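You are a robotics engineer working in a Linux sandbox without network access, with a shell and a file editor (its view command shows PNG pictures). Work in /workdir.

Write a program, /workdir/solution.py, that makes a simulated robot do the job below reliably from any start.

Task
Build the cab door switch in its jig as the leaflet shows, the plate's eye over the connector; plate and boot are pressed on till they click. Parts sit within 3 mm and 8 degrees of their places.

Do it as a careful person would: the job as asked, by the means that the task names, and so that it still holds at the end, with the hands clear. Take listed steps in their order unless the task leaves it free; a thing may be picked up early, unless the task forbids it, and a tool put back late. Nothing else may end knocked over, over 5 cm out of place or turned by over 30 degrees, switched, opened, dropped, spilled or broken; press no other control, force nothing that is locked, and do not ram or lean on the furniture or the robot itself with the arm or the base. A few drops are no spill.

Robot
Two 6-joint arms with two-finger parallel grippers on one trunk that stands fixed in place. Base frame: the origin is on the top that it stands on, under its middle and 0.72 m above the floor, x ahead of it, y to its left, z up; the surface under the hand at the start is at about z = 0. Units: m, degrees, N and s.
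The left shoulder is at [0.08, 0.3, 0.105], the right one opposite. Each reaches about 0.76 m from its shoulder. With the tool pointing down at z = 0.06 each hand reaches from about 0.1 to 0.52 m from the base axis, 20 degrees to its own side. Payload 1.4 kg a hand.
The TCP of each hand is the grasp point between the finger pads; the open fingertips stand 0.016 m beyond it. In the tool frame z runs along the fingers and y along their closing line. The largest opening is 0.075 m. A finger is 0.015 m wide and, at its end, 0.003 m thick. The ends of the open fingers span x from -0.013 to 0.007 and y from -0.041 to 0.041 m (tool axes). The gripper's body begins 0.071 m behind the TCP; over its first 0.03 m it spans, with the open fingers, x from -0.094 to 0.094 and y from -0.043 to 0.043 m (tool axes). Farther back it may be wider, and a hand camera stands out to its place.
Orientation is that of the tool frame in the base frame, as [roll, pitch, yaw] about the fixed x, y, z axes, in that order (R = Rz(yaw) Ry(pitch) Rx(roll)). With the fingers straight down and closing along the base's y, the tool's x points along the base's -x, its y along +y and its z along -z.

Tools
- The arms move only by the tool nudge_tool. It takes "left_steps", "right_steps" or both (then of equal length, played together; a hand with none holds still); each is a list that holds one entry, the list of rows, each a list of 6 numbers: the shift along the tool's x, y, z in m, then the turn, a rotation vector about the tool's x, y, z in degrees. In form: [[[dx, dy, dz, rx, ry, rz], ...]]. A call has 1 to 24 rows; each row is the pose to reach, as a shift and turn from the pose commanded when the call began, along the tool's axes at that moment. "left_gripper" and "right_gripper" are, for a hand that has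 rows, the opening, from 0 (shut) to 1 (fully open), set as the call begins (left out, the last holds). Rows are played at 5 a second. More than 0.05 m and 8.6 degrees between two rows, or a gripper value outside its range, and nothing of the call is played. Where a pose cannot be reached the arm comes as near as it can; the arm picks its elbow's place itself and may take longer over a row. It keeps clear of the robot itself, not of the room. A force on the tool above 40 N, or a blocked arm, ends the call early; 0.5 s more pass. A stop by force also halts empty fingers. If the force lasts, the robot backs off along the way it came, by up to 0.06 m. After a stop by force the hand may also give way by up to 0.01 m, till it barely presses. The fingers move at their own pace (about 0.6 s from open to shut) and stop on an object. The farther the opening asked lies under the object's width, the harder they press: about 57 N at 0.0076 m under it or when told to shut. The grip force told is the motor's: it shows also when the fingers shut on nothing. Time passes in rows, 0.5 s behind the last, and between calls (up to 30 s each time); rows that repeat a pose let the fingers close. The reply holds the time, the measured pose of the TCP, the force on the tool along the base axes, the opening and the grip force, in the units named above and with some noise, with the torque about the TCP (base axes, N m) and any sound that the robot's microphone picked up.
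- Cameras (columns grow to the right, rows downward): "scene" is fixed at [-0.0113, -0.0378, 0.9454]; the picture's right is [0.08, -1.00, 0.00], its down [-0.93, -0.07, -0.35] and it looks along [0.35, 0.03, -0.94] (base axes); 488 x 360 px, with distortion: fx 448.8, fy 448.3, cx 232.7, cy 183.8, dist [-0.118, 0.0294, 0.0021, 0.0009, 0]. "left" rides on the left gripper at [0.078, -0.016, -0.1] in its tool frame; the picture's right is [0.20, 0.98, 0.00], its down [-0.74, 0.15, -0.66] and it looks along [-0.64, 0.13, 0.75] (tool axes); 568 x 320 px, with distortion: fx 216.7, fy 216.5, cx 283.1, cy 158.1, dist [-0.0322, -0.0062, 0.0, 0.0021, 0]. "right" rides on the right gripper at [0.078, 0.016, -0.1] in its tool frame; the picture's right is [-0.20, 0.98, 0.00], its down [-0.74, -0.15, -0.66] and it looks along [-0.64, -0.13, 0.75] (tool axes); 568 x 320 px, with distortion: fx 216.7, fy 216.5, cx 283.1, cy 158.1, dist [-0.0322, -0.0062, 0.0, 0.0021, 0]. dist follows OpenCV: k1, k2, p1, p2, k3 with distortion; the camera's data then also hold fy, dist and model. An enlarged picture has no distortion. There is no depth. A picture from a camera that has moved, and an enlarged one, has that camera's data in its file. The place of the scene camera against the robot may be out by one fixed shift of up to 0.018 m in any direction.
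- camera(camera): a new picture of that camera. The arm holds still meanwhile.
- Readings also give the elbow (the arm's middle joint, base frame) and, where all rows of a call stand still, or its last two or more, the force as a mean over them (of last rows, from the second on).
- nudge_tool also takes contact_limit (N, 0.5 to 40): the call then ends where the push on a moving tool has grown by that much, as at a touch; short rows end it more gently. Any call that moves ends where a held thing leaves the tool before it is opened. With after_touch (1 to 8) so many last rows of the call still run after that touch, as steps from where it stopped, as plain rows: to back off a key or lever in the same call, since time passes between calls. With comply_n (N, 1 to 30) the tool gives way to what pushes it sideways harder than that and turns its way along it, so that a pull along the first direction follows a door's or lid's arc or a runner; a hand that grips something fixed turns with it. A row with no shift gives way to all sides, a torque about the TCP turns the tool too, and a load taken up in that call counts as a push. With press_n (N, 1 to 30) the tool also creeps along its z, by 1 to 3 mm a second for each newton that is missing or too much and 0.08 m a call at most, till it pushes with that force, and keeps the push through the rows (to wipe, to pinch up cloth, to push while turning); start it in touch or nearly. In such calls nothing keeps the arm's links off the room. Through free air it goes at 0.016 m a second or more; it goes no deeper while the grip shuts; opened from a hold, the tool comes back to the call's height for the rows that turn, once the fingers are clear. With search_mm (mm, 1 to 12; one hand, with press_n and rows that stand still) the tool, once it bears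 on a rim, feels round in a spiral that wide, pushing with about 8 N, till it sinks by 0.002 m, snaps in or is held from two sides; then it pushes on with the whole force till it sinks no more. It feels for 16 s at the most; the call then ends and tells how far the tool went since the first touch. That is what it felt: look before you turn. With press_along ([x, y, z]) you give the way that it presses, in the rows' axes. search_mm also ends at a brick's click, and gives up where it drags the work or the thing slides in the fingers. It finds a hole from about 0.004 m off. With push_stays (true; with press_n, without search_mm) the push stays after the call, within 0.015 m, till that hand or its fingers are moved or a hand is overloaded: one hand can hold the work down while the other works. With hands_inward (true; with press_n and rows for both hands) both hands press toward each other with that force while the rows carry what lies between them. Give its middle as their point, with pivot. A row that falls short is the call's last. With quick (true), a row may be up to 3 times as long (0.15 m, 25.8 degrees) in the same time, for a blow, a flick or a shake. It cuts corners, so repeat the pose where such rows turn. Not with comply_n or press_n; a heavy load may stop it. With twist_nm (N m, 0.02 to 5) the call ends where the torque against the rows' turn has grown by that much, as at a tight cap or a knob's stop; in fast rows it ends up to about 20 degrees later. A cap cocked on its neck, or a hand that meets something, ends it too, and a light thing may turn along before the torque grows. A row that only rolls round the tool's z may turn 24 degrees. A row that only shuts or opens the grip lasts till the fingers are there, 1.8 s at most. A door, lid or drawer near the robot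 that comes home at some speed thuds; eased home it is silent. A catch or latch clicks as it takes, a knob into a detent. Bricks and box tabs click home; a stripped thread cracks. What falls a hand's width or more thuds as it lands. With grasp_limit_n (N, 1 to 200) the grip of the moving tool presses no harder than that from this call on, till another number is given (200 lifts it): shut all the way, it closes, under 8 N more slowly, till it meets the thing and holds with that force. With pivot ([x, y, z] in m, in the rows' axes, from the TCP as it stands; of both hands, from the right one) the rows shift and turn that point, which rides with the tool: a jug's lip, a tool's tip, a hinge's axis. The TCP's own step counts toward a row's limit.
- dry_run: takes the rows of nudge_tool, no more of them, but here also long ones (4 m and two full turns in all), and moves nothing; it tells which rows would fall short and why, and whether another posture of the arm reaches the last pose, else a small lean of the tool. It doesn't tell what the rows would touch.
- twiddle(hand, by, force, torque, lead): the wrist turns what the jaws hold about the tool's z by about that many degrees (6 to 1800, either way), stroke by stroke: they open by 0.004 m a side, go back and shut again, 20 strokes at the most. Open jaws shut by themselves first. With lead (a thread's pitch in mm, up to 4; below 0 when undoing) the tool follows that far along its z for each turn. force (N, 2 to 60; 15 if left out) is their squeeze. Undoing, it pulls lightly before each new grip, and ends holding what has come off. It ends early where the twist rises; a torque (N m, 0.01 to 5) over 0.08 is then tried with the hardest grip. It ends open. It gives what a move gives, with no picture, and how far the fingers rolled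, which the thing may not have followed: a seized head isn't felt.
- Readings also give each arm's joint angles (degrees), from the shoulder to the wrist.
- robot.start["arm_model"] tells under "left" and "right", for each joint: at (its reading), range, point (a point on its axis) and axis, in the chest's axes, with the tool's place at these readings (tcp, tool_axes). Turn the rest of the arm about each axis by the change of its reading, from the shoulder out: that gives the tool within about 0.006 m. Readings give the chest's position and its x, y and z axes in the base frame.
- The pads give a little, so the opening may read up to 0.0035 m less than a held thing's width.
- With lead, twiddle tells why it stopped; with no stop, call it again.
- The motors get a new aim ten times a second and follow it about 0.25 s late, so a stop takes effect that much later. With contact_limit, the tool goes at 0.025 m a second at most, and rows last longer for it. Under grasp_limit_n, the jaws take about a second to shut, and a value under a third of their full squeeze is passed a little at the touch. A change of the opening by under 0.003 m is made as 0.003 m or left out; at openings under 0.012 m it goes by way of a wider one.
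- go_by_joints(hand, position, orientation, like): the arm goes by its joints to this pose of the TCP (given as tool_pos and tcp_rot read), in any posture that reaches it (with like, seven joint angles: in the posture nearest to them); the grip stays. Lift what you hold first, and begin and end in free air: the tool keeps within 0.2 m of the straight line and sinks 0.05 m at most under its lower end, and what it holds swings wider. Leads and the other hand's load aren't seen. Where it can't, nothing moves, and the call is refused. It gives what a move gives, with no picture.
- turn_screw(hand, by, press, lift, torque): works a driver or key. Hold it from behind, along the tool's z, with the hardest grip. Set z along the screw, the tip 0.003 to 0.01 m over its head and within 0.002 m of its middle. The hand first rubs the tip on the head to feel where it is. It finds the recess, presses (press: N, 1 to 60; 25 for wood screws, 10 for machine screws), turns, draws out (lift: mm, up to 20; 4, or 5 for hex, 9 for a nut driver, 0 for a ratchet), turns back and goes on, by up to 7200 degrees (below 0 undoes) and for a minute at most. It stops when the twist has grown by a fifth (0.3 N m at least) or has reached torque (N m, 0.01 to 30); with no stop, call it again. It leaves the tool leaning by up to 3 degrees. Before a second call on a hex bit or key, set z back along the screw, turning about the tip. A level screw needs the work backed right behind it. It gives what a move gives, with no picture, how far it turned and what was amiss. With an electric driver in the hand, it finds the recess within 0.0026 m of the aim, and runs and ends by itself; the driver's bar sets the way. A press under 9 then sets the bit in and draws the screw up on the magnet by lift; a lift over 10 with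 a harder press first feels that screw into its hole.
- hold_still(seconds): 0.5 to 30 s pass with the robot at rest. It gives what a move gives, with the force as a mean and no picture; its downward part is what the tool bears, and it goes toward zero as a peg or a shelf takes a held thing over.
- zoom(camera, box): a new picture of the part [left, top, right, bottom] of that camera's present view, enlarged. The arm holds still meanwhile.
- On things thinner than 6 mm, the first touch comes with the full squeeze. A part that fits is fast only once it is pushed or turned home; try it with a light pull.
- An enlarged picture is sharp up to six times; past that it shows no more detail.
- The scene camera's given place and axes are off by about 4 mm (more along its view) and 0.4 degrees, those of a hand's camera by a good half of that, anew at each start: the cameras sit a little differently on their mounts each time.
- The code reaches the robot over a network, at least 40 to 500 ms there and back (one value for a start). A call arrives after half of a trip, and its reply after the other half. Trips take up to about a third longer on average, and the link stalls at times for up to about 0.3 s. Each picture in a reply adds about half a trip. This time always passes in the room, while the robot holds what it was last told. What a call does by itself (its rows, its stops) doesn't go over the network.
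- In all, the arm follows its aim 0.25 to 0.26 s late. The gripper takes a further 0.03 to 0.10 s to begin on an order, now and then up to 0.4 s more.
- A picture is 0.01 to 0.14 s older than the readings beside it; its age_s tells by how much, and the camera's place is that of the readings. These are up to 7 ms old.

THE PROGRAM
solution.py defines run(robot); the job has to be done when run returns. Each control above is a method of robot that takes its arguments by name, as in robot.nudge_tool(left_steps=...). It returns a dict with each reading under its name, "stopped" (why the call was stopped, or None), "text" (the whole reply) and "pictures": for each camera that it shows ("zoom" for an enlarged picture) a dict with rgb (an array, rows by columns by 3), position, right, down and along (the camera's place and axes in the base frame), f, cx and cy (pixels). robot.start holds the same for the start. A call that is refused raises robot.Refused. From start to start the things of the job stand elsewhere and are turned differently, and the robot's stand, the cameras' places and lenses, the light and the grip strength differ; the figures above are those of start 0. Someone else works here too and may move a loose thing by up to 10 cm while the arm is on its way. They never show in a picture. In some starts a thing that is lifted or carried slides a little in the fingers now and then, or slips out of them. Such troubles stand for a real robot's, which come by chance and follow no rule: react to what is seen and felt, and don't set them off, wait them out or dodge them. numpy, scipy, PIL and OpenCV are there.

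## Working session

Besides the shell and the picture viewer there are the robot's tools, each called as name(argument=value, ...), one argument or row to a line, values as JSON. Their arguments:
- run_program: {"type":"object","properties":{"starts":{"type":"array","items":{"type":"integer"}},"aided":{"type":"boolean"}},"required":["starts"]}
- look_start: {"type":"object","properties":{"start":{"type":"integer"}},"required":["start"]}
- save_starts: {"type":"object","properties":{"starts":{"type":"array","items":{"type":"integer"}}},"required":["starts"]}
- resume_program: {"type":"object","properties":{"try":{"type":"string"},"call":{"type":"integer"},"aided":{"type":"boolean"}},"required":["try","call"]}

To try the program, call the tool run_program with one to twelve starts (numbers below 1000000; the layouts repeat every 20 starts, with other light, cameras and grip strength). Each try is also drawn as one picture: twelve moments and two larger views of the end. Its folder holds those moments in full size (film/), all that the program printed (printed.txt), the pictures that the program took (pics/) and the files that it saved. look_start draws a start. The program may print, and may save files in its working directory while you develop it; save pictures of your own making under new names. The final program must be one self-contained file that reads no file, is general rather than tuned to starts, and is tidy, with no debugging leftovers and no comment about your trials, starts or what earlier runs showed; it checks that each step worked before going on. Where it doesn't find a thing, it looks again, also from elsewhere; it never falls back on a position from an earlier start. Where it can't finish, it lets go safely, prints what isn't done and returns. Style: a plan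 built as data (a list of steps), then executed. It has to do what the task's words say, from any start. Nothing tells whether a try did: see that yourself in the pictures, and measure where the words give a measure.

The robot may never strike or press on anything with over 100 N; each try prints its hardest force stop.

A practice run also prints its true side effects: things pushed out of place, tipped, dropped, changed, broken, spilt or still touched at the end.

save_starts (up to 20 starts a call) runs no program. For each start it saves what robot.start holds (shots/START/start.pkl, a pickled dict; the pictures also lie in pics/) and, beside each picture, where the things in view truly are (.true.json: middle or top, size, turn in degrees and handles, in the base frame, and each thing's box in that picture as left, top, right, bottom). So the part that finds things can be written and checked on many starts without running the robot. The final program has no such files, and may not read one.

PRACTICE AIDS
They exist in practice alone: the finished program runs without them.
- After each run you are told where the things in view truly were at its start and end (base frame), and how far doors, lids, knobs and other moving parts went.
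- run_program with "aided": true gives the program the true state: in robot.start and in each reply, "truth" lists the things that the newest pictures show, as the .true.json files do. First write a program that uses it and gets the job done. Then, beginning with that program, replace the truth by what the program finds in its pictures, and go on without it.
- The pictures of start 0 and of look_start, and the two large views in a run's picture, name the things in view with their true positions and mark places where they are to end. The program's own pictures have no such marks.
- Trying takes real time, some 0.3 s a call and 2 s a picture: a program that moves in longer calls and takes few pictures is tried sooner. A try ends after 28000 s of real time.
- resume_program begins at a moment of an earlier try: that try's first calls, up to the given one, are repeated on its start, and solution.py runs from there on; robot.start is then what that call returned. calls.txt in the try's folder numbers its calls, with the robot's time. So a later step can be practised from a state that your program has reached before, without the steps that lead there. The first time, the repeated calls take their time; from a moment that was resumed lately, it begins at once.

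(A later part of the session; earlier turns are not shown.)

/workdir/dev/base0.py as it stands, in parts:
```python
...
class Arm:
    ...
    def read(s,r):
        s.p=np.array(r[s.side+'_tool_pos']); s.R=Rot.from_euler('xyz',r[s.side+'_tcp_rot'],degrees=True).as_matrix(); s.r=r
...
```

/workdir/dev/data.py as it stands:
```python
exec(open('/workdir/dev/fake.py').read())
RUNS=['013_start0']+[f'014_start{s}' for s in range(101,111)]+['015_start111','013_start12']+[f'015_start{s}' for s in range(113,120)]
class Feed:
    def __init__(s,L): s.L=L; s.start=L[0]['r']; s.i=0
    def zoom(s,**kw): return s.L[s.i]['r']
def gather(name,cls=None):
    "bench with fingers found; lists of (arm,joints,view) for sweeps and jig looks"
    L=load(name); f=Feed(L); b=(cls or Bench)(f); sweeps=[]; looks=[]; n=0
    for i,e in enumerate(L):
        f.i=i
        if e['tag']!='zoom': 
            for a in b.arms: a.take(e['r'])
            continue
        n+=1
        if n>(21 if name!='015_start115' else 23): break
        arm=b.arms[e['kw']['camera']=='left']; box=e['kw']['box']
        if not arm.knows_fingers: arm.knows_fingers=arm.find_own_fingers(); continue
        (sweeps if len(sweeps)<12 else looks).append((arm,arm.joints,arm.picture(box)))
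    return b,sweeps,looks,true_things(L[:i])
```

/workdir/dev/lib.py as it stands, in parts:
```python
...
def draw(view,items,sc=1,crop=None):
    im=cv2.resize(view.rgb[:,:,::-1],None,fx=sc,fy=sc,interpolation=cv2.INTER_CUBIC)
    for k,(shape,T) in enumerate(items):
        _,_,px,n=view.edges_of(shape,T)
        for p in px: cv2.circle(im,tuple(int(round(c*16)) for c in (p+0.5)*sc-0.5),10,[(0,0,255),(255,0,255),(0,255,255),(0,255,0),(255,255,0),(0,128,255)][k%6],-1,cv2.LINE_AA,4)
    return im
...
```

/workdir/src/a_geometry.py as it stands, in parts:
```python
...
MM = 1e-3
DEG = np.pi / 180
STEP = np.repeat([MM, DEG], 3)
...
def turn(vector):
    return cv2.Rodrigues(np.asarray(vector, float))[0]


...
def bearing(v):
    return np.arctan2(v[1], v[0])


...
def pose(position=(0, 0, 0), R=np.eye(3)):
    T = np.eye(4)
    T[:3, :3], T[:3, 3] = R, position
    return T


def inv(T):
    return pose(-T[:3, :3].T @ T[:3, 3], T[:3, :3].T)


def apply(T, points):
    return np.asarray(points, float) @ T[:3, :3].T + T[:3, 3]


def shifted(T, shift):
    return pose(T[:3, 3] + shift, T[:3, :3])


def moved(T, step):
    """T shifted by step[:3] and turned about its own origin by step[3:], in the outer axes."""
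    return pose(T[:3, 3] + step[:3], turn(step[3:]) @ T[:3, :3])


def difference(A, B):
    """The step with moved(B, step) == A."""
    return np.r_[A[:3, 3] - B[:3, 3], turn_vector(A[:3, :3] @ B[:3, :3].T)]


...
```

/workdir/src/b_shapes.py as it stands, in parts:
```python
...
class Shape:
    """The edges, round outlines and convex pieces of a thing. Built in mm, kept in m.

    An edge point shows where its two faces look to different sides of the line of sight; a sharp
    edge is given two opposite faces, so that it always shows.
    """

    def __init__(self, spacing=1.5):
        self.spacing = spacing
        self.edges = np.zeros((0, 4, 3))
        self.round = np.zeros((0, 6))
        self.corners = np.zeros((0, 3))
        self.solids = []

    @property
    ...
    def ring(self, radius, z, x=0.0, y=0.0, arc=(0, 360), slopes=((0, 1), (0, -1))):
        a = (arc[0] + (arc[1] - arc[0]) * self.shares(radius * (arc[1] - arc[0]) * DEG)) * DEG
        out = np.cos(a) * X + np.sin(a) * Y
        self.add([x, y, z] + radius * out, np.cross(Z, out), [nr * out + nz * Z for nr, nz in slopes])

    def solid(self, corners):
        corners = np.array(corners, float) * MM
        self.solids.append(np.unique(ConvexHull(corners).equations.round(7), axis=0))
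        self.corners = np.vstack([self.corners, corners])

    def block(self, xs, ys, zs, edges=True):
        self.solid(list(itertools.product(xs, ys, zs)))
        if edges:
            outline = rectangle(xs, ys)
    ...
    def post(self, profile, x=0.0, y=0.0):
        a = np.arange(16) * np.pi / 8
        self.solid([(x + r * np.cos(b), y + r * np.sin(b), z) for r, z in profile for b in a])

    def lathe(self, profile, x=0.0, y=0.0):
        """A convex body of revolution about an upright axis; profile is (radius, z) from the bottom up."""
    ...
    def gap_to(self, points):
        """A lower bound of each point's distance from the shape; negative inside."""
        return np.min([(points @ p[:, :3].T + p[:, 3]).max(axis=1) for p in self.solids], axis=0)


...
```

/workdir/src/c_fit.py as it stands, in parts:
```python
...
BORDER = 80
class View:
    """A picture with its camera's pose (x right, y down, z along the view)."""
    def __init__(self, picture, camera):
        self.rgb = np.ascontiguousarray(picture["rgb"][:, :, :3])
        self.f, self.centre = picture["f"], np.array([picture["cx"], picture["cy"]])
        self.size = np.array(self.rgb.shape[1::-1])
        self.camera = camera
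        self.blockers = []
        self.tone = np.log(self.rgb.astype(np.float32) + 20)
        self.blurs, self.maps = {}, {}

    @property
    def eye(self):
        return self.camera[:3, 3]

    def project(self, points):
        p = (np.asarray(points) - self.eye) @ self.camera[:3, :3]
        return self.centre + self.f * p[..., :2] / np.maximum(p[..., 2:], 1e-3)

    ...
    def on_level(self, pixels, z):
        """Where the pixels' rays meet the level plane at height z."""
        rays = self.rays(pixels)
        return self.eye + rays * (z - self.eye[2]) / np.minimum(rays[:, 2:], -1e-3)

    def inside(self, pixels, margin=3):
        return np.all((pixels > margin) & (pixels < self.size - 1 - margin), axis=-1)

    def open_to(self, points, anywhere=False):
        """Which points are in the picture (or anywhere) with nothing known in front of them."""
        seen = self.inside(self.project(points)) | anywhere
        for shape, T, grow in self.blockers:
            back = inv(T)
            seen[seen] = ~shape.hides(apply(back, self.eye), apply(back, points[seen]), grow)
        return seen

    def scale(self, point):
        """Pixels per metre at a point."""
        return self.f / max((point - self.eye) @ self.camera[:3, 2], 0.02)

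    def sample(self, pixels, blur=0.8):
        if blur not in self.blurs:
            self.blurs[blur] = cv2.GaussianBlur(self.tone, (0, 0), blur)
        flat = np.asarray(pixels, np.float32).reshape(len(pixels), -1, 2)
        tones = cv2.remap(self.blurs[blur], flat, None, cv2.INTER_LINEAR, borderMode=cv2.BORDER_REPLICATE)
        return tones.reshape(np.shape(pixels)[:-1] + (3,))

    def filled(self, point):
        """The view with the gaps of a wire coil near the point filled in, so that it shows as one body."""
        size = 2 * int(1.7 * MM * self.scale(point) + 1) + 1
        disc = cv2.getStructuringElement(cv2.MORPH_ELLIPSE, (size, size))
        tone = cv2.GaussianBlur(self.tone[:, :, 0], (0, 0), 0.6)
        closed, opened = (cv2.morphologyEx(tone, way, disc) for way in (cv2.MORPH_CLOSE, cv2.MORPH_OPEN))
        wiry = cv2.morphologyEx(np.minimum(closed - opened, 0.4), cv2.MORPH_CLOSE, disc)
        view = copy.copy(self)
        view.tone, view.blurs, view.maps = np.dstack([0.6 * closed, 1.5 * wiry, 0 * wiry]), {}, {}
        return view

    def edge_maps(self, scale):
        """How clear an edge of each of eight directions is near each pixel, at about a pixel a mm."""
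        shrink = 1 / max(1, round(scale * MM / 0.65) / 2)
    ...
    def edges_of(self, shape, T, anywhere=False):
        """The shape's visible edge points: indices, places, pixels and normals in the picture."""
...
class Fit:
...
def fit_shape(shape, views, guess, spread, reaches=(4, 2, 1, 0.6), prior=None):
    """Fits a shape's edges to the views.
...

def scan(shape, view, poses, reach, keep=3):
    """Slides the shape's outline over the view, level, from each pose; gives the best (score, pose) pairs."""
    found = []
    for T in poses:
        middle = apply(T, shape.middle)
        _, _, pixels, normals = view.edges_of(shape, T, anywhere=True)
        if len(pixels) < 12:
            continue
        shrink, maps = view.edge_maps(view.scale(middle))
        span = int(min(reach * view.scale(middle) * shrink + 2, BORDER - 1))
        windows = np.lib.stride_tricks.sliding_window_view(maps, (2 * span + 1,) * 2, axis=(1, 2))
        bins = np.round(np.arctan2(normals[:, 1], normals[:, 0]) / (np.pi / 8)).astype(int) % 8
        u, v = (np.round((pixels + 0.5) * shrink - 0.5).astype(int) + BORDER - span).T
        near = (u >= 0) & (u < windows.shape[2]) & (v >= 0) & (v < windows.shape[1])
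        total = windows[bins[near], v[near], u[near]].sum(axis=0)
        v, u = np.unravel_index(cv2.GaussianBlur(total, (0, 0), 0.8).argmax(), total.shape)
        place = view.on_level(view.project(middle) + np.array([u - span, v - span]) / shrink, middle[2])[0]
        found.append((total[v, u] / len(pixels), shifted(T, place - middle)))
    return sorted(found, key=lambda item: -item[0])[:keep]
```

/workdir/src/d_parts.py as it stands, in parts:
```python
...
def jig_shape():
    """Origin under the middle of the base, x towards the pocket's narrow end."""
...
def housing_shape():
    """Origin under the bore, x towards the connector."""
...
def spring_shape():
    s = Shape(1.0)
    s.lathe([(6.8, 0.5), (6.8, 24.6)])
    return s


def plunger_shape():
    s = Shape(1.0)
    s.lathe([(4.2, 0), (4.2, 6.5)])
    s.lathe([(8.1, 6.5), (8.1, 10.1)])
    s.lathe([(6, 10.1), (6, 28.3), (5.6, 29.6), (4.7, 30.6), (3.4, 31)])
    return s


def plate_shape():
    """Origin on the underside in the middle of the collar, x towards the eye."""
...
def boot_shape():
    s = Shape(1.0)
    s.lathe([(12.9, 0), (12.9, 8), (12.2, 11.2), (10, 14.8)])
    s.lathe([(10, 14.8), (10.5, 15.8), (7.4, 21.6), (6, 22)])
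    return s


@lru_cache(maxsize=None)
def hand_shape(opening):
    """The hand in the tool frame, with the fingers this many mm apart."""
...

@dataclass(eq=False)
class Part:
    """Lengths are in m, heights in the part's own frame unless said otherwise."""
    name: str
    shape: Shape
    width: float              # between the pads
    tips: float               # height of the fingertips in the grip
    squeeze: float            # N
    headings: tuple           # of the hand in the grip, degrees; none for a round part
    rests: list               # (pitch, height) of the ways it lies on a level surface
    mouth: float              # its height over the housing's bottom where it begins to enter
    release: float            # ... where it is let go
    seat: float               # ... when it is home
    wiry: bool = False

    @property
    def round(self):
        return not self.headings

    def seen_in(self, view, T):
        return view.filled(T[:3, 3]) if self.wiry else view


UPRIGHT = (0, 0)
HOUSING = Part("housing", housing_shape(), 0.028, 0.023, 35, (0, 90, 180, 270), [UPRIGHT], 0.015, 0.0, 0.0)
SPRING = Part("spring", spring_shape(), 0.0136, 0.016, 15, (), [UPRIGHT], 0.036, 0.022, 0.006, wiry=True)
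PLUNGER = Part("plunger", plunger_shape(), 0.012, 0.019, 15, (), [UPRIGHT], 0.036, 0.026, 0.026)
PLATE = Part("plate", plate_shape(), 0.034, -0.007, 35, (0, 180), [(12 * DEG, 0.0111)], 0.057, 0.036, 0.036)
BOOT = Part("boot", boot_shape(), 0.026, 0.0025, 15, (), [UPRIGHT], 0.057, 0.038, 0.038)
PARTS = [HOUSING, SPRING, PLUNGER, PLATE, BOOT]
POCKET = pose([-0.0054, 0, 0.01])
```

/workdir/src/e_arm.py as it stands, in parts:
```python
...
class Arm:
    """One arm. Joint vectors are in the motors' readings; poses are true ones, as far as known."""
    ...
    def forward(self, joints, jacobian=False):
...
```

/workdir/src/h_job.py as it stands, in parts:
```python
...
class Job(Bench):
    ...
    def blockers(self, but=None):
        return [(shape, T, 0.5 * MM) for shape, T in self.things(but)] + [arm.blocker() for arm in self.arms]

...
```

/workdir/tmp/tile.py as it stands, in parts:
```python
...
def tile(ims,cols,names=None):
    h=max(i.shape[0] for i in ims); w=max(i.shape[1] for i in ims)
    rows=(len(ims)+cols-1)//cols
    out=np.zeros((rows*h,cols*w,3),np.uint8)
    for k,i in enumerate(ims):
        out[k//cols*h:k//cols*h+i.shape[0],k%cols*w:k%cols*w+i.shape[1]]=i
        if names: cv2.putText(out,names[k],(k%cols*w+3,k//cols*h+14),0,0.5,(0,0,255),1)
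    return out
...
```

View /workdir/tmp/a.png

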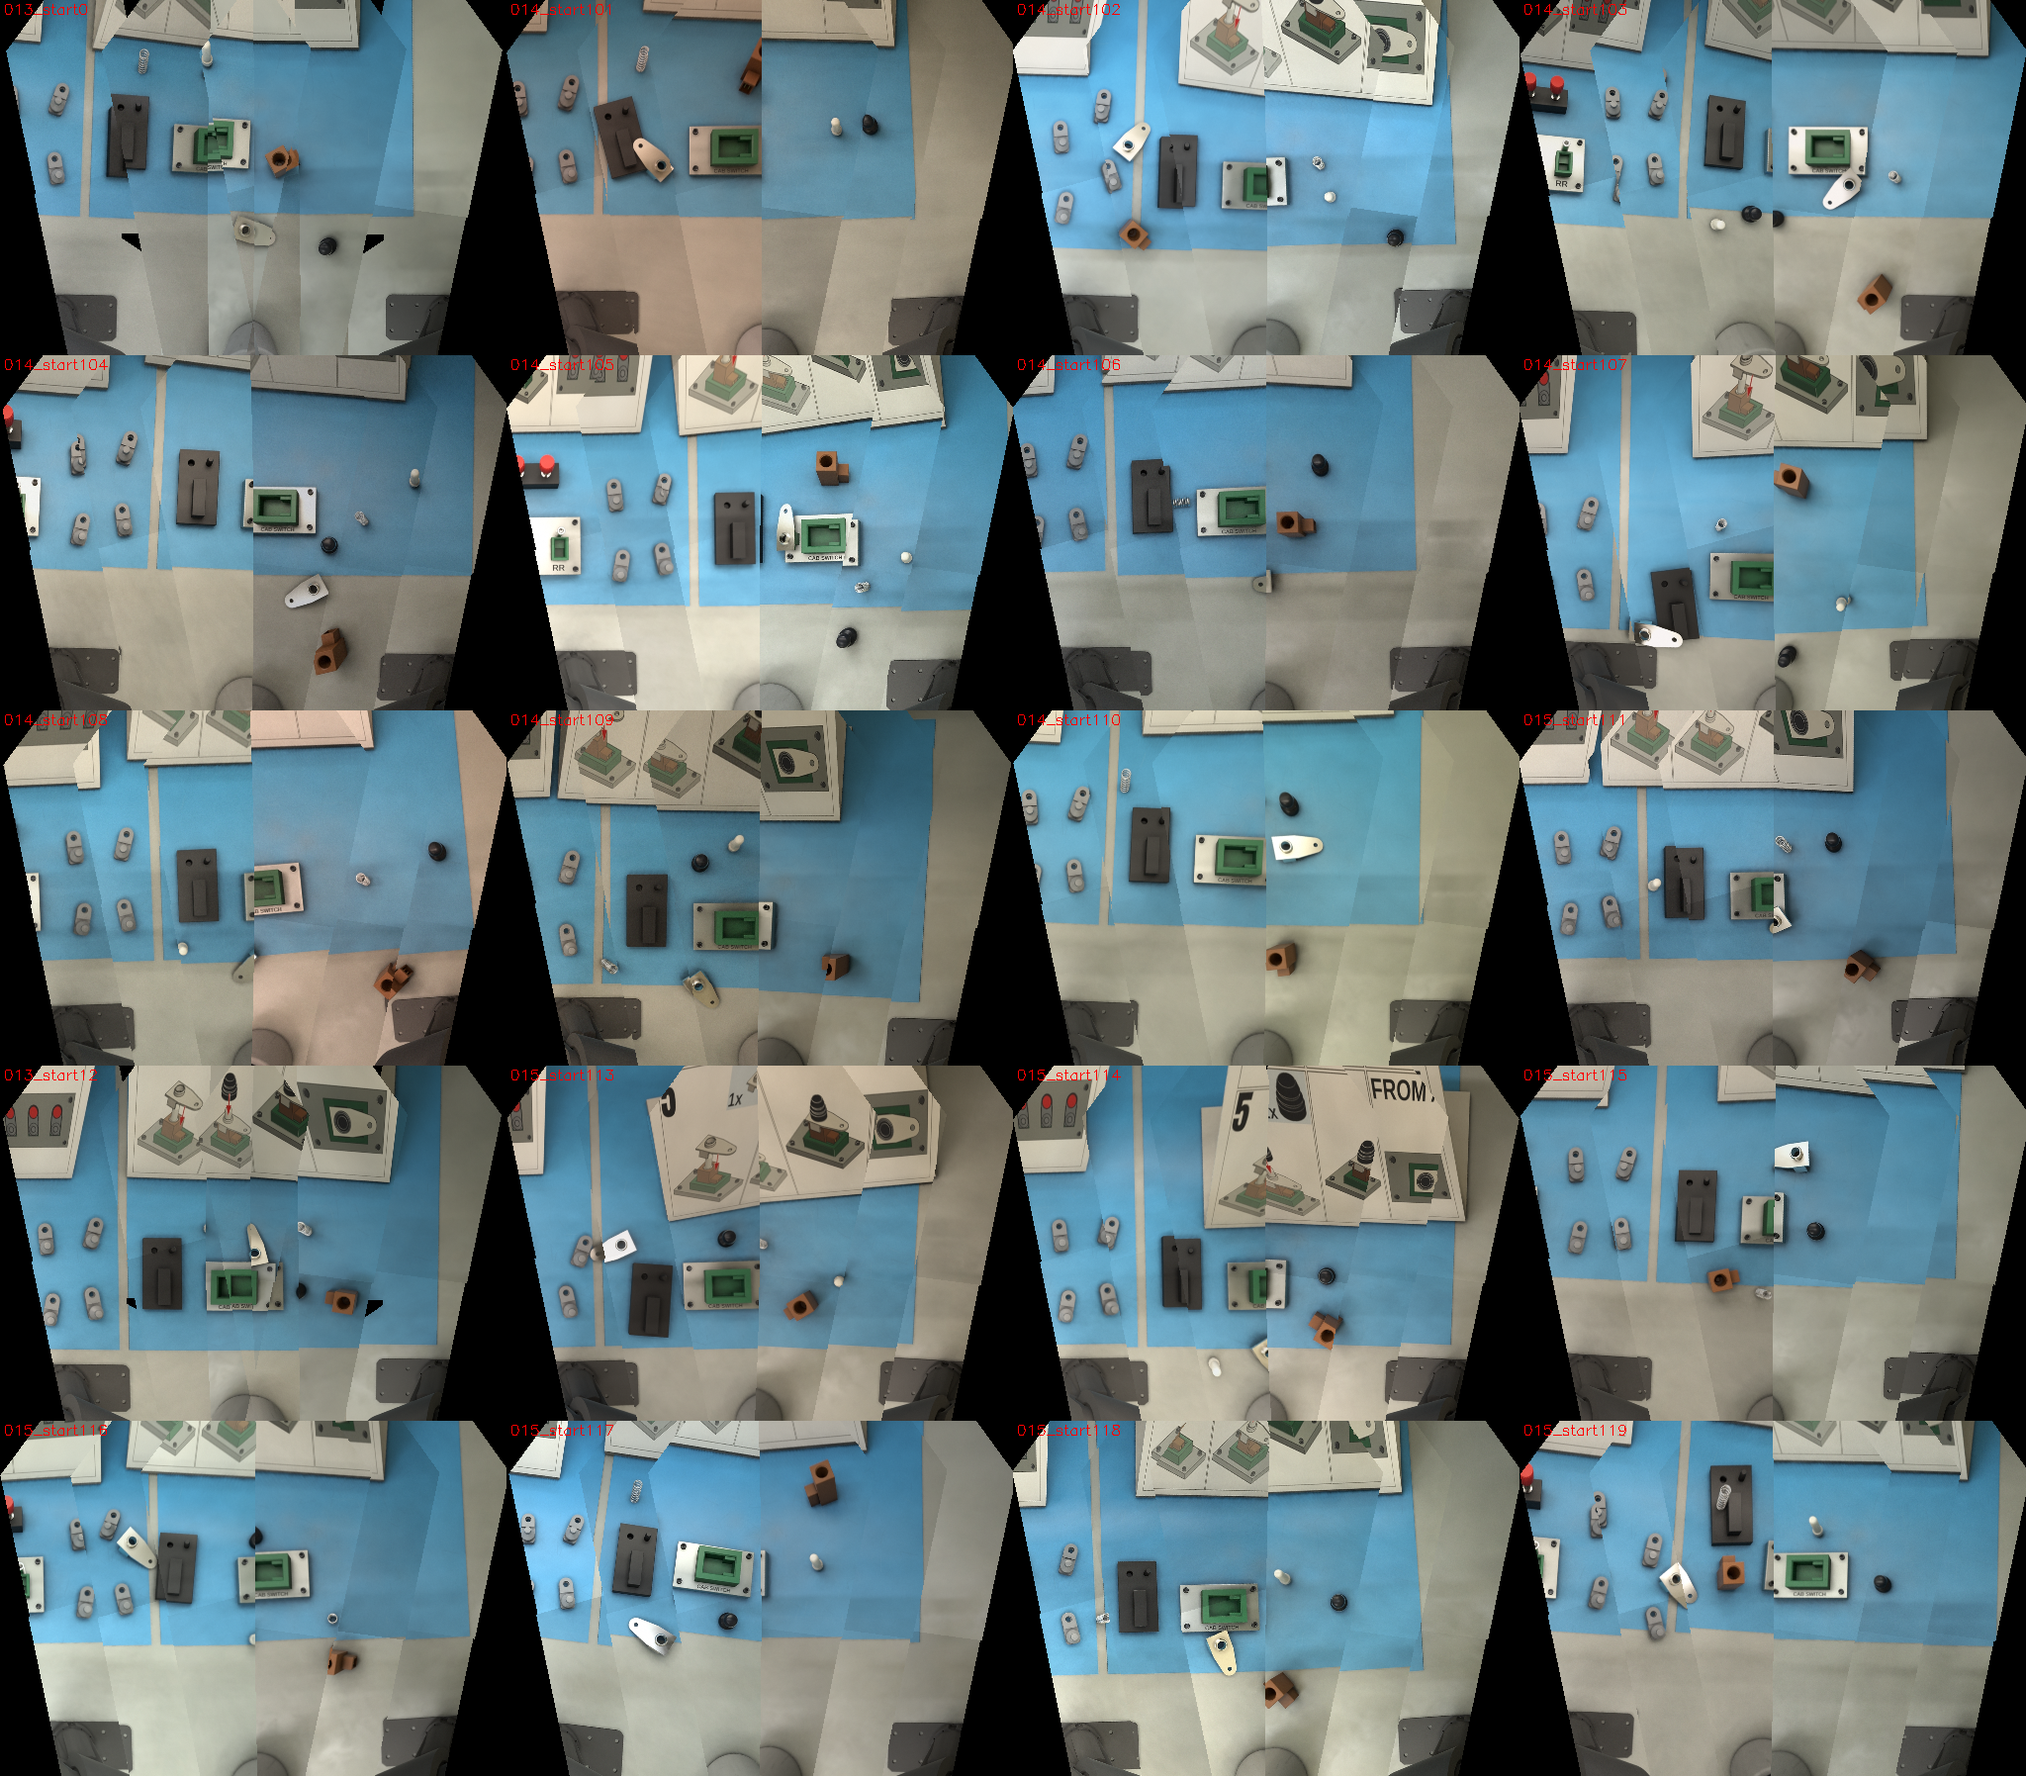

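```bash
cd /workdir && cat > tmp/v3.py <<'E'
exec(open('/workdir/dev/data.py').read())
K=Shape(2.5); K.block((-55,55),(-30,30),(0,10)); K.block((-47,12),(-9,9),(10,22)); K.lathe([(4,10),(4,22)],36,-14); K.ring(4.5,10,36,14)
ims=[]
for name in ['014_start102','014_start109','015_start118']:
    b,sw,looks,D=gather(name); t=D['small kit board']; T=pose([*t['centre'][:2],0],turn((t['yaw']+90)*DEG*Z))
    res=[]
    for a,q,v in sw+looks:
        for s,T0 in scan(K,v,[moved(T,np.r_[0,0,0,0,0,d*DEG]) for d in (-6,-3,0,3,6)],0.04,1):
            f=fit_shape(K,[v],T0,np.array([10,10,10,4,4,10])*STEP,(4,3,2,1.2,0.7)); res.append((f.score*f.seen,f,v))
    res.sort(key=lambda r:-r[0])
    for _,f,v in res[:2]:
        v.rgb=(255*(v.rgb/255.)**0.6).astype(np.uint8)
        c=(v.project(f.pose[:3,3])*2.5).astype(int); im=np.pad(draw(v,[(K,f.pose)],2.5),((300,300),(300,300),(0,0)))
        ims.append(im[c[1]+60:c[1]+540,c[0]:c[0]+600]); print(f.score)
cv2.imwrite('tmp/a.png',tile(ims,3))
E
python3 tmp/v3.py
```

```text
0.8096676737160121
0.8497409326424871
0.8226415094339623
0.7628458498023716
0.7484848484848485
0.8531746031746031
```

View /workdir/tmp/a.png

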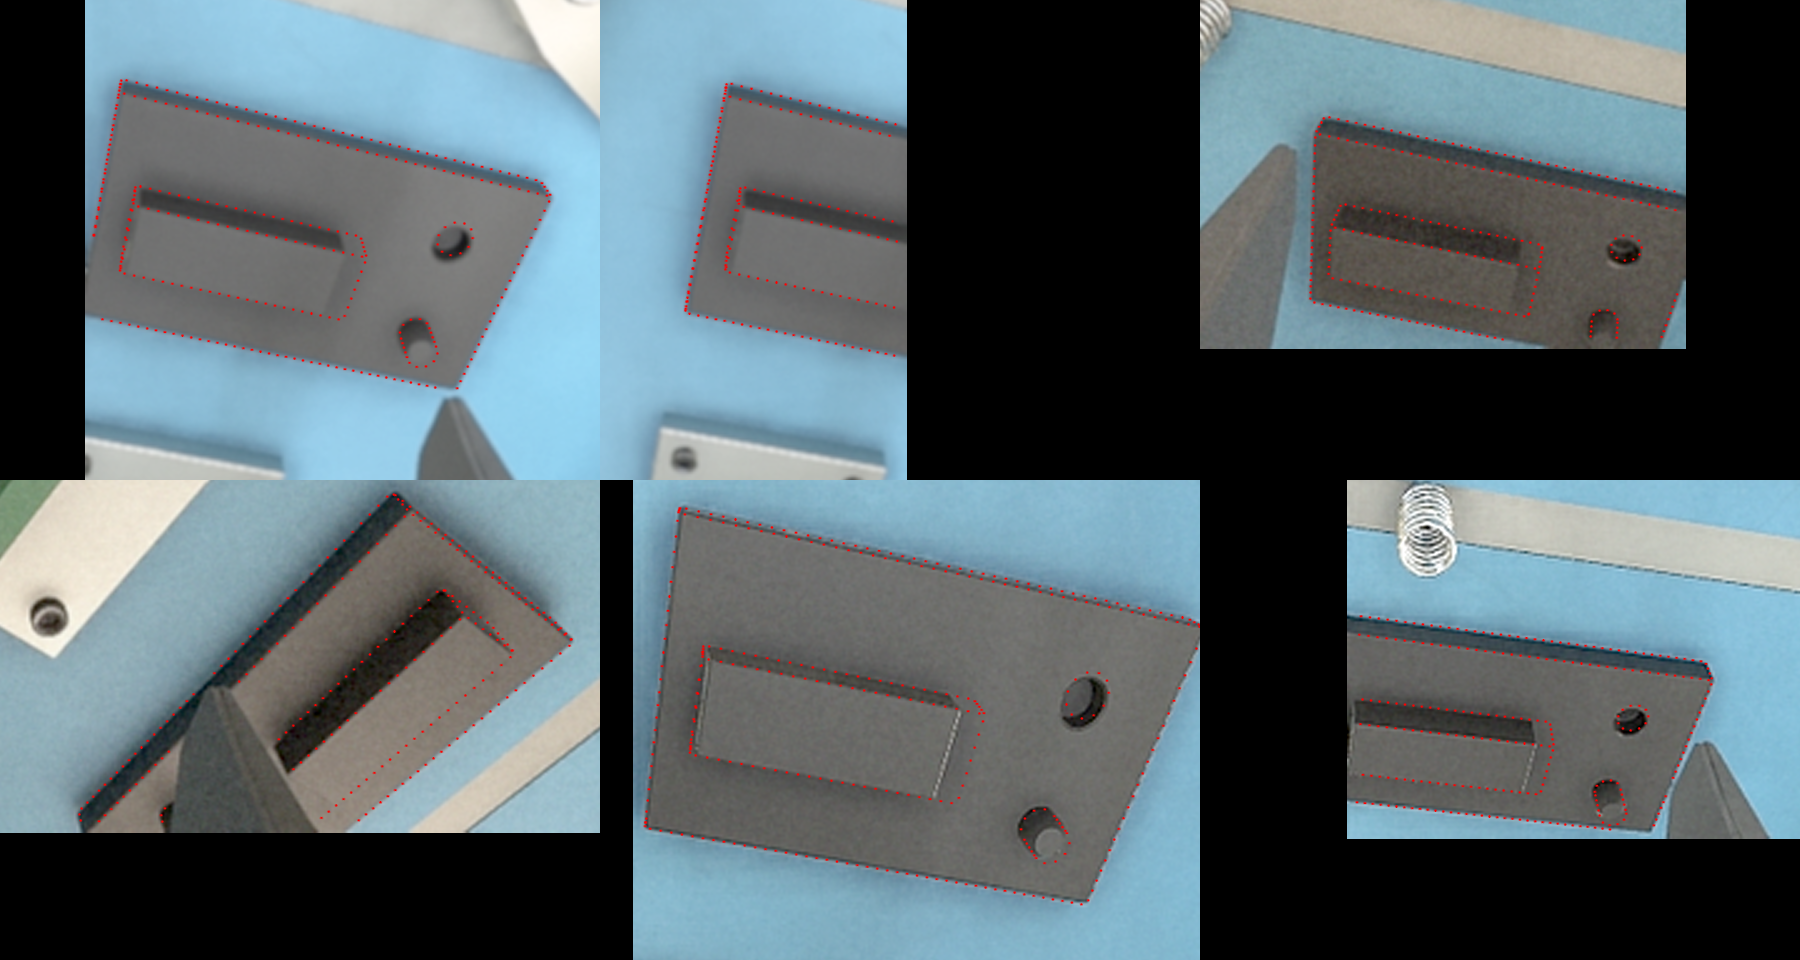

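```bash
cd /workdir && cp -r src tmp/src_v1 && python3 - <<'E'
import re
p='src/c_fit.py'; s=open(p).read()
i=s.index('def scan(')
s=s[:i]+'''def slides(reach, axes=(X, Y)):
    """A grid of shifts along two axes."""
    steps = np.linspace(-reach, reach, 2 * int(reach / (0.8 * MM)) + 1)
    return np.stack(np.meshgrid(steps, steps), -1).reshape(-1, 2) @ np.array(axes)


def scan(shape, views, poses, shifts, keep=3):
    """Slides the shape's outline over the views from each pose; gives the best (score, pose) pairs."""
    found, moves = [], {}
    for T in poses:
        middle, totals, count = apply(T, shape.middle), np.zeros(len(shifts)), 0
        for view in views:
            _, _, pixels, normals = view.edges_of(shape, T, anywhere=True)
            if len(pixels) < 12:
                continue
            shrink, maps = view.edge_maps(view.scale(middle))
            key = (id(view), *middle.round(3))
            if key not in moves:
                move = (view.project(middle + shifts) - view.project(middle)) * shrink
                moves[key] = np.clip(np.round(move), 1 - BORDER, BORDER - 1).astype(int).T
            across, down = moves[key]
            size = (np.ptp(down) + 1, np.ptp(across) + 1)
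            windows = np.lib.stride_tricks.sliding_window_view(maps, size, axis=(1, 2))
            bins = np.round(np.arctan2(normals[:, 1], normals[:, 0]) / (np.pi / 8)).astype(int) % 8
            u, v = (np.round((pixels + 0.5) * shrink - 0.5).astype(int) + BORDER + [across.min(), down.min()]).T
            near = (u >= 0) & (u < windows.shape[2]) & (v >= 0) & (v < windows.shape[1])
            total = cv2.GaussianBlur(windows[bins[near], v[near], u[near]].sum(axis=0), (0, 0), 0.8)
            totals += total[down - down.min(), across - across.min()]
            count += len(pixels)
        if count:
            found.append((totals.max() / count, shifted(T, shifts[totals.argmax()])))
    return sorted(found, key=lambda item: -item[0])[:keep]
'''
s=s.replace('''        size = 2 * int(1.7 * MM * self.scale(point) + 1) + 1
        disc = cv2.getStructuringElement(cv2.MORPH_ELLIPSE, (size, size))
        tone = cv2.GaussianBlur(self.tone[:, :, 0], (0, 0), 0.6)
        closed, opened = (cv2.morphologyEx(tone, way, disc) for way in (cv2.MORPH_CLOSE, cv2.MORPH_OPEN))
        wiry = cv2.morphologyEx(np.minimum(closed - opened, 0.4), cv2.MORPH_CLOSE, disc)
        view = copy.copy(self)
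        view.tone, view.blurs, view.maps = np.dstack([0.6 * closed, 1.5 * wiry, 0 * wiry]), {}, {}
        return view
''','''        size = 2 * int(1.7 * MM * self.scale(point) + 1) + 1
        if size not in self.fills:
            disc = cv2.getStructuringElement(cv2.MORPH_ELLIPSE, (size, size))
            tone = cv2.GaussianBlur(self.tone[:, :, 0], (0, 0), 0.6)
            closed, opened = (cv2.morphologyEx(tone, way, disc) for way in (cv2.MORPH_CLOSE, cv2.MORPH_OPEN))
            wiry = cv2.morphologyEx(np.minimum(closed - opened, 0.4), cv2.MORPH_CLOSE, disc)
            self.fills[size] = np.dstack([0.6 * closed, 1.5 * wiry, 0 * wiry]), {}, {}
        view = copy.copy(self)
        view.tone, view.blurs, view.maps = self.fills[size]
        return view
''')
s=s.replace("self.blurs, self.maps = {}, {}\n\n    @property","self.blurs, self.maps, self.fills = {}, {}, {}\n\n    @property")
s=s.replace('''    def filled(self, point):''','''    def colours(self, pixels):
        """Brightness, redness, greenness and the strength of fine detail at the pixels."""
        fine, coarse = self.sample(pixels, 0.6), self.sample(pixels, 2.0)
        r, g, b = np.moveaxis(fine, -1, 0)
        return np.stack([g, r - b, g - (r + b) / 2, np.abs(fine - coarse).max(axis=-1)], axis=-1)

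    def filled(self, point):''')
open(p,'w').write(s)

p='src/b_shapes.py'; s=open(p).read()
s=s.replace('''        self.solids = []
''','''        self.inner = np.zeros((0, 3))
        self.solids = []
''')
s=s.replace('''        self.corners = np.vstack([self.corners, corners])
''','''        self.corners = np.vstack([self.corners, corners])
        hull = ConvexHull(corners)
        mix = np.random.default_rng(0).dirichlet(np.full(len(corners), 2 / len(corners)), min(int(hull.area * 6e4), 150))
        self.inner = np.vstack([self.inner, 0.85 * mix @ corners + 0.15 * corners.mean(axis=0)])
''')
s=s.replace('''        self.solids.append(np.unique(ConvexHull(corners).equations.round(7), axis=0))
        self.corners = np.vstack([self.corners, corners])
        hull = ConvexHull(corners)
''','''        hull = ConvexHull(corners)
        self.solids.append(np.unique(hull.equations.round(7), axis=0))
        self.corners = np.vstack([self.corners, corners])
''')
s=s.replace('''    """The edges, round outlines and convex pieces of a thing. Built in mm, kept in m.''','''    """The edges, round outlines, convex pieces and some inner points of a thing. Built in mm, kept in m.''')
open(p,'w').write(s)

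p='src/d_parts.py'; s=open(p).read()
i=s.index('@dataclass(eq=False)')
s=s[:i]+'''@dataclass(eq=False)
class Part:
    """Lengths are in m, heights in the part's own frame unless said otherwise."""
    name: str
    shape: Shape
    colour: tuple             # lowest and highest values of View.colours on it
    rests: list               # rotation vectors (degrees) to the ways it lies, the usual way first
    sides: tuple = ()         # the directions in which the pads may close on it; none for a round part
    width: float = 0.0        # between the pads
    grip: float = 0.0         # height of the point that the pads take
    squeeze: float = 0.0      # N
    mouth: float = 0.0        # its height over the housing's bottom where it begins to enter
    release: float = 0.0      # ... where it is let go
    seat: float = 0.0         # ... when it is home
    wiry: bool = False

    @property
    def round(self):
        return not self.sides

    def seen_in(self, view, point):
        return view.filled(point) if self.wiry else view

    def resting(self, rests):
        """All the poses in which it may lie in these ways on the bench, with its middle over the origin."""
        poses = []
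        for rest in rests:
            R = turn(np.array(rest) * DEG)
            corners = (self.shape.corners - self.shape.middle) @ R.T
            count = 1 if self.round and abs(R[2, 2]) > 0.99 else int(np.abs(corners[:, :2]).max() / (0.75 * MM))
            for yaw in np.arange(count) * 2 * np.pi / count:
                poses.append(pose(-corners[:, 2].min() * Z, turn(yaw * Z) @ R) @ pose(-self.shape.middle))
        return poses


ANY = ((0, -9, -9, 0), (9, 9, 9, 9))
UPRIGHT = (0, 0, 0)
HOUSING = Part("housing", housing_shape(), ANY, [UPRIGHT, (90, 0, 0), (-90, 0, 0), (0, -90, 0), (180, 0, 0)],
               (X, Y), width=0.028, grip=0.028, squeeze=35, mouth=0.013, release=0.0, seat=0.0)
SPRING = Part("spring", spring_shape(), ANY, [UPRIGHT, (0, 90, 0)],
              width=0.0136, grip=0.021, squeeze=15, mouth=0.036, release=0.022, seat=0.006, wiry=True)
PLUNGER = Part("plunger", plunger_shape(), ANY, [UPRIGHT, (0, 97, 0)],
               width=0.012, grip=0.024, squeeze=15, mouth=0.036, release=0.026, seat=0.0245)
PLATE = Part("plate", plate_shape(), ANY, [(0, 12, 0), (0, -12, 0), (0, 172, 0)],
             (Y,), width=0.034, grip=-0.002, squeeze=35, mouth=0.057, release=0.036, seat=0.036)
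BOOT = Part("boot", boot_shape(), ANY, [UPRIGHT, (0, 104, 0)],
            width=0.026, grip=0.009, squeeze=5, mouth=0.057, release=0.038, seat=0.038)
BOARD = Part("kit board", board_shape(), ANY, [UPRIGHT], (Y,))
PARTS = [HOUSING, SPRING, PLUNGER, PLATE, BOOT]
JIG, TRUNK = jig_shape(), trunk_shape()
POCKET = pose([-0.0054, 0, 0.012])
'''
s=s.replace('''@lru_cache(maxsize=None)
def hand_shape''','''def board_shape():
    """The black kit board, which parts may lean or stand on."""
    s = Shape(2.5)
    s.block((-55, 55), (-30, 30), (0, 10))
    s.block((-47, 7), (-9, 9), (10, 22))
    s.lathe([(4, 10), (4, 20)], 36, -14)
    return s


def leaflet_shape(length):
    """A leaning sheet with its foot along the y axis."""
    s = Shape()
    s.solid([(x, y, z) for y in (-length / 2, length / 2) for x, z in ((0, -20), (0, 0), (130, 265), (190, -20))])
    return s


def trunk_shape():
    """The camera post and the arms' feet, in the base frame."""
    s = Shape()
    s.post([(58, 0), (58, 35), (42, 70)])
    s.post([(42, 70), (30, 600)])
    for y in (-300, 300):
        s.block((20, 100), (y - 95, y + 95), (0, 6), edges=False)
        s.post([(45, 0), (45, 120)], 70, y)
    return s


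@lru_cache(maxsize=None)
def hand_shape''')
open(p,'w').write(s)
E
cat > src/f_find.py <<'E'


# ---------------------------------------------------------------- finding things in pictures

CELL = 0.05


def green_patches(view):
    """The poses of the green patches that may be the jig's block, or a part of it."""
    r, g, b = cv2.GaussianBlur(view.rgb, (0, 0), 1).astype(float).transpose(2, 0, 1)
    count, labels = cv2.connectedComponents(((g > 1.15 * r + 3) & (g > 1.08 * b + 3)).astype(np.uint8))
    patches = []
    for label in np.flatnonzero(np.bincount(labels.ravel())[1:] > 300) + 1:
        points = view.on_level(np.argwhere(labels == label)[:, ::-1], 0.02)[:, :2]
        corners = cv2.boxPoints(cv2.minAreaRect((points / MM).astype(np.float32))) * MM
        short, long = sorted((corners[1] - corners[0], corners[2] - corners[1]), key=np.linalg.norm)
        x, y = corners.mean(axis=0)
        if 0.04 < np.linalg.norm(long) < 0.1 and np.linalg.norm(short) > 0.018 and 0.08 < x < 0.5 and abs(y) < 0.3:
            patches.append(pose([x, y, 0], turn(bearing(long) * Z)))
    return patches


def fit_jig(view, guess, reach=0.05):
    """The jig's pose in a view whose camera may be off by some centimetres and degrees."""
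    spread = np.array([10, 10, 10, 4, 4, 10]) * STEP
    starts = scan(JIG, [view], [guess @ pose(R=turn(a * DEG * Z)) for a in range(-9, 10, 3)], slides(reach))
    fits = [fit_shape(JIG, [view], T, spread, (6, 4, 3, 2, 1.2, 0.7)) for _, T in starts]
    return max(fits + [Fit(guess)], key=lambda fit: fit.score * min(fit.seen, 200))


def find_leaflets(views, jig):
    """The leaflets that stand behind the work, found by where they cut off the blue mat."""
    grid = np.stack(np.meshgrid(np.arange(0.25, 0.6, 0.002), np.arange(-0.44, 0.6, 0.01), 0.0), -1).reshape(-1, 3)
    grid = grid[JIG.gap_to(apply(inv(jig), grid)) > 0.025]
    feet = np.zeros((0, 3))
    for view in views:
        places = grid[view.open_to(grid - 0.004 * X) & view.open_to(grid + 0.02 * X)]
        if len(places):
            tones = view.colours(view.project(places[:, None] + np.outer([-4, 4, 9, 14, 20], X) * MM))
            blue = tones[:, :, 1] < -0.3
            feet = np.vstack([feet, places[blue[:, 0] & ~blue[:, 1:].any(axis=1) & (tones[:, 1:, 0].max(axis=1) > 4.7)]])
    leaflets = []
    while len(feet):
        lines = [(x, slope) for x in np.arange(0.25, 0.6, 0.004) for slope in np.arange(-0.2, 0.21, 0.04)]
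        near = [feet[np.abs(feet[:, 0] - x - slope * feet[:, 1]) < 0.008] for x, slope in lines]
        foot = max(near, key=lambda points: len(np.unique(points[:, 1])) + len(points) / 100)
        ys = np.unique(foot[:, 1])
        ys = max(np.split(ys, np.flatnonzero(np.diff(ys) > 0.045) + 1), key=len)
        if len(ys) < 9:
            break
        foot = foot[(foot[:, 1] >= ys[0]) & (foot[:, 1] <= ys[-1])]
        slope, x = np.polyfit(foot[:, 1], foot[:, 0], 1)
        y = (ys[0] + ys[-1]) / 2
        leaflets.append((leaflet_shape(np.ptp(ys) / MM + 40), pose([x + slope * y, y, 0], turn(-slope * Z))))
        feet = feet[np.abs(feet[:, 1] - y) > np.ptp(ys) / 2 + 0.005]
    return leaflets


def coloured(part, colours):
    return np.all((colours >= part.colour[0]) & (colours <= part.colour[1]), axis=-1)


def rating(part, view, fit):
    """How well a fit shows the part: by its edges, its colour and how much of it is in sight."""
    inner = apply(fit.pose, part.shape.inner)
    shown = inner[view.open_to(inner)]
    if len(shown) < 10 or not coloured(part, np.median(view.colours(view.project(shown)), axis=0)):
        return 0.0
    return fit.score * min(len(shown) / len(inner) + 0.2, 1)


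def detect(part, view, rests):
    """The (rating, pose) pairs of whatever in the view may be the part, lying in one of these ways."""
    pixels = np.mgrid[4:view.size[0] - 4:2, 4:view.size[1] - 4:2].reshape(2, -1).T
    colours = view.colours(pixels.reshape(-1, 2, 2)).reshape(-1, 4)
    places = view.on_level(pixels[coloured(part, colours) & (colours[:, 3] > 0.03)], 0.012)
    places = places[view.open_to(places) & (np.abs(places[:, :2] - [0.29, 0]) < [0.27, 0.42]).all(axis=1)]
    cells, counts = np.unique(np.round(places[:, :2] / CELL), axis=0, return_counts=True)
    poses, shifts, found = part.resting(rests), slides(0.6 * CELL), []
    for cell in np.c_[cells * CELL, 0 * counts][counts >= 6]:
        found += scan(part.shape, [part.seen_in(view, cell)], [shifted(T, cell) for T in poses], shifts, 2)
    tilt = 10 if part is PLATE else 1.5
    spread, rated = np.array([5, 5, 5, tilt, tilt, 8]) * STEP, []
    for _, T in sorted(found, key=lambda item: -item[0])[:8]:
        fit = fit_shape(part.shape, [part.seen_in(view, T[:3, 3])], T, spread, (4, 3, 2, 1.2, 0.7))
        rated.append((rating(part, view, fit), fit.pose))
    return rated
E
rm src/f_bench.py; cat > src/g_bench.py <<'E'


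# ---------------------------------------------------------------- the bench: where things are

class Bench:
    """The two arms and what they have seen of the bench."""

    def __init__(self, robot):
        self.arms = [Arm(robot, "right"), Arm(robot, "left")]
        self.jig = None
        self.fixtures = [(TRUNK, np.eye(4))]
        self.loose, self.built = {}, {}
        self.pictures = []

    def other(self, arm):
        return self.arms[arm is self.arms[0]]

    def views(self):
        """The survey's pictures, with their cameras placed as is now known."""
        for arm, joints, view in self.pictures:
            tool = arm.forward(joints + arm.offsets)
            view.camera = tool @ arm.mount
            view.blockers = [(view.blockers[0][0], tool, 2 * MM)] + [(shape, T, 0) for shape, T in self.fixtures]
        return [view for _, _, view in self.pictures]

    def find_jig(self):
        fits = [fit_jig(view, patch @ pose(R=turn(k * np.pi * Z)), 0.03)
                for view in self.views() for patch in green_patches(view) for k in (0, 1)]
        best = max(fits + [Fit(np.eye(4))], key=lambda fit: fit.score * min(fit.seen, 300))
        if best.score > 0.55:
            self.jig = pose(best.pose[:3, 3] * [1, 1, 0], turn(bearing(best.pose[:3, 0]) * Z))
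        return self.jig is not None

    def sight_jig(self, arm, joints, view, reach):
        fit = fit_jig(view, self.jig, reach)
        if fit.score > 0.6 and fit.seen > 150:
            arm.sightings.append((joints, inv(view.camera) @ fit.pose, fit.information))
            self.calibrate()

    def calibrate(self):
        """Finds the jig's pose and the joints' offsets that agree best with all sightings."""
        def jig_pose(x):
            return pose(x[:3] * MM, turn(x[3] * DEG * Z))
        noise = np.diag((np.repeat([0.7, 0.3], 3) * STEP) ** 2)
        seen = [(k, arm, joints, arm.mount @ jig, np.linalg.cholesky(np.linalg.inv(noise + np.linalg.inv(information))).T)
                for k, arm in enumerate(self.arms) for joints, jig, information in arm.sightings]

        def misfit(x):
            offsets = x[4:].reshape(2, 6) * DEG
            errors = [weights @ difference(arm.forward(joints + offsets[k]) @ jig, jig_pose(x))
                      for k, arm, joints, jig, weights in seen]
            return np.concatenate([*errors, x[4:] / 2.5, x[2:3] / 0.3])
        start = np.r_[self.jig[:2, 3] / MM, 0, bearing(self.jig[:3, 0]) / DEG, *[arm.offsets / DEG for arm in self.arms]]
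        x = least_squares(misfit, start, loss="soft_l1", f_scale=2.0, max_nfev=10).x
        self.jig = jig_pose(x)
        for arm, offsets in zip(self.arms, x[4:].reshape(2, 6) * DEG):
            arm.offsets, arm.fix = offsets, np.eye(4)
E
mv src/h_job.py tmp/h_job_old.py
cat > tmp/d1.py <<'E'
exec(open('/workdir/dev/data.py').read())
import time,multiprocessing as mp
def one(name):
    b,sw,looks,D=gather(name); b.pictures=sw; t=time.time()
    ok=b.find_jig(); j0=b.jig.copy()
    for arm,q,v in sw+looks:
        b.pictures=[(arm,q,v)]; b.views()
        if v.inside(v.project(b.jig[:3,3]),20): b.sight_jig(arm,q,v,0.06)
    b.pictures=sw
    L=find_leaflets(b.views(),b.jig); t=time.time()-t
    tl=D['leaflet']
    print(name,ok,(difference(j0,b.jig)/STEP).round(0),[len(a.sightings) for a in b.arms],round(t,1),[(T[:2,3].round(3),round(bearing(T[:3,0])/DEG),round(np.ptp(s.corners[:,1]),2)) for s,T in L],'true',round(tl['centre'][0]-0.0965,3),tl['centre'][1],tl['yaw']+90,flush=True)
    b.fixtures+=L
    for a in b.arms: a.robot=None; a.reply=None
    for _,_,v in sw+looks: v.blurs,v.maps={},{}
    pickle.dump((b,sw,looks,D),open(f'/workdir/tmp/cal_{name}.pkl','wb'))
cv2.setNumThreads(1)
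with mp.Pool(2) as p: p.map(one,RUNS,1)
E
export OMP_NUM_THREADS=1 OPENBLAS_NUM_THREADS=1; time python3 tmp/d1.py
```

```text
014_start101 True [  2. -19.  -0.   0.   0.  -2.] [4, 4] 3.8 [(array([ 0.51, -0.02]), -4, np.float64(0.48))] true 0.508 -0.019 -4.0
013_start0 True [-4.  3. -0.  0.  0. -2.] [5, 4] 4.0 [(array([0.493, 0.045]), -2, np.float64(0.45))] true 0.479 0.042 -2.0
014_start103 True [-20.  19.  -0.   0.   0.   4.] [6, 3] 3.8 [(array([ 0.498, -0.155]), -6, np.float64(0.47)), (array([0.542, 0.25 ]), -2, np.float64(0.26))] true 0.49 0.4 0.0
014_start102 True [-4. -6.  0.  0.  0. -2.] [6, 5] 6.0 [(array([ 0.406, -0.06 ]), -6, np.float64(0.46)), (array([0.441, 0.345]), 0, np.float64(0.15))] true 0.401 -0.072 -6.0
014_start104 True [-11.  -3.  -0.   0.   0.  -0.] [5, 3] 3.2 [(array([ 0.53 , -0.025]), -4, np.float64(0.45)), (array([0.498, 0.305]), 1, np.float64(0.17))] true 0.516 -0.031 -4.0
014_start105 True [-18. -21.  -0.   0.   0.   0.] [7, 3] 4.5 [(array([ 0.47 , -0.065]), 6, np.float64(0.45)), (array([0.439, 0.31 ]), 2, np.float64(0.24))] true 0.441 0.4 0.0
014_start106 True [ -1. -15.   0.   0.   0.   1.] [4, 4] 2.8 [(array([0.509, 0.06 ]), -3, np.float64(0.46))] true 0.51 0.054 -2.0
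014_start107 True [ 13. -29.   0.   0.   0.   1.] [4, 4] 3.5 [(array([ 0.39 , -0.045]), 1, np.float64(0.43))] true 0.405 -0.053 1.0
014_start108 True [ 6. 14.  0.  0.  0.  6.] [6, 5] 4.8 [(array([0.48 , 0.005]), -2, np.float64(0.49)), (array([0.444, 0.315]), 2, np.float64(0.19))] true 0.441 0.45 0.0
014_start109 True [ -2. -39.   0.   0.   0.  -4.] [5, 4] 4.5 [(array([0.395, 0.17 ]), 2, np.float64(0.52))] true 0.391 0.111 -2.0
014_start110 True [  8. -10.  -0.   0.   0.  -2.] [4, 4] 3.5 [(array([0.513, 0.   ]), 1, np.float64(0.46))] true 0.517 0.01 3.0
015_start111 True [ 5. -7.  0.  0.  0.  2.] [6, 5] 6.4 [(array([0.434, 0.12 ]), -1, np.float64(0.58))] true 0.441 0.5 0.0
013_start12 True [-5. 13.  0.  0.  0.  0.] [5, 5] 8.3 [(array([ 0.389, -0.02 ]), -3, np.float64(0.46)), (array([0.399, 0.33 ]), 0, np.float64(0.12))] true 0.39 0.5 0.0
015_start113 True [ 4. -6.  0.  0.  0.  3.] [4, 5] 5.0 [(array([ 0.343, -0.05 ]), 9, np.float64(0.42))] true 0.349 -0.048 8.0
015_start114 True [  5. -12.   0.   0.   0.   1.] [5, 4] 4.3 [(array([ 0.302, -0.1  ]), 1, np.float64(0.44)), (array([0.384, 0.335]), -1, np.float64(0.13))] true 0.309 -0.102 0.0
015_start115 True [  6. -20.  -0.   0.   0.  -2.] [7, 4] 4.6 [(array([ 0.501, -0.095]), 1, np.float64(0.45)), (array([0.482, 0.335]), -1, np.float64(0.13))] true 0.51 -0.088 2.0
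015_start116 True [-6.  2.  0.  0.  0.  3.] [5, 4] 3.8 [(array([0.5  , 0.015]), -5, np.float64(0.49)), (array([0.494, 0.325]), 2, np.float64(0.19))] true 0.491 -0.022 -6.0
015_start117 True [-14.  13.  -0.   0.   0.  -6.] [4, 5] 4.3 [(array([0.547, 0.06 ]), 2, np.float64(0.4))] true 0.523 0.058 1.0
015_start118 True [-10.   9.  -0.   0.   0.   3.] [4, 6] 5.7 [(array([ 0.454, -0.02 ]), -3, np.float64(0.46))] true 0.447 -0.021 -2.0
015_start119 True [-18. -27.  -0.   0.   0.  -2.] [5, 3] 5.1 [(array([ 0.534, -0.075]), -3, np.float64(0.45)), (array([0.494, 0.315]), 3, np.float64(0.17))] true 0.49 0.45 0.0
real	0m52.380s
user	1m20.466s
sys	0m7.860s
```

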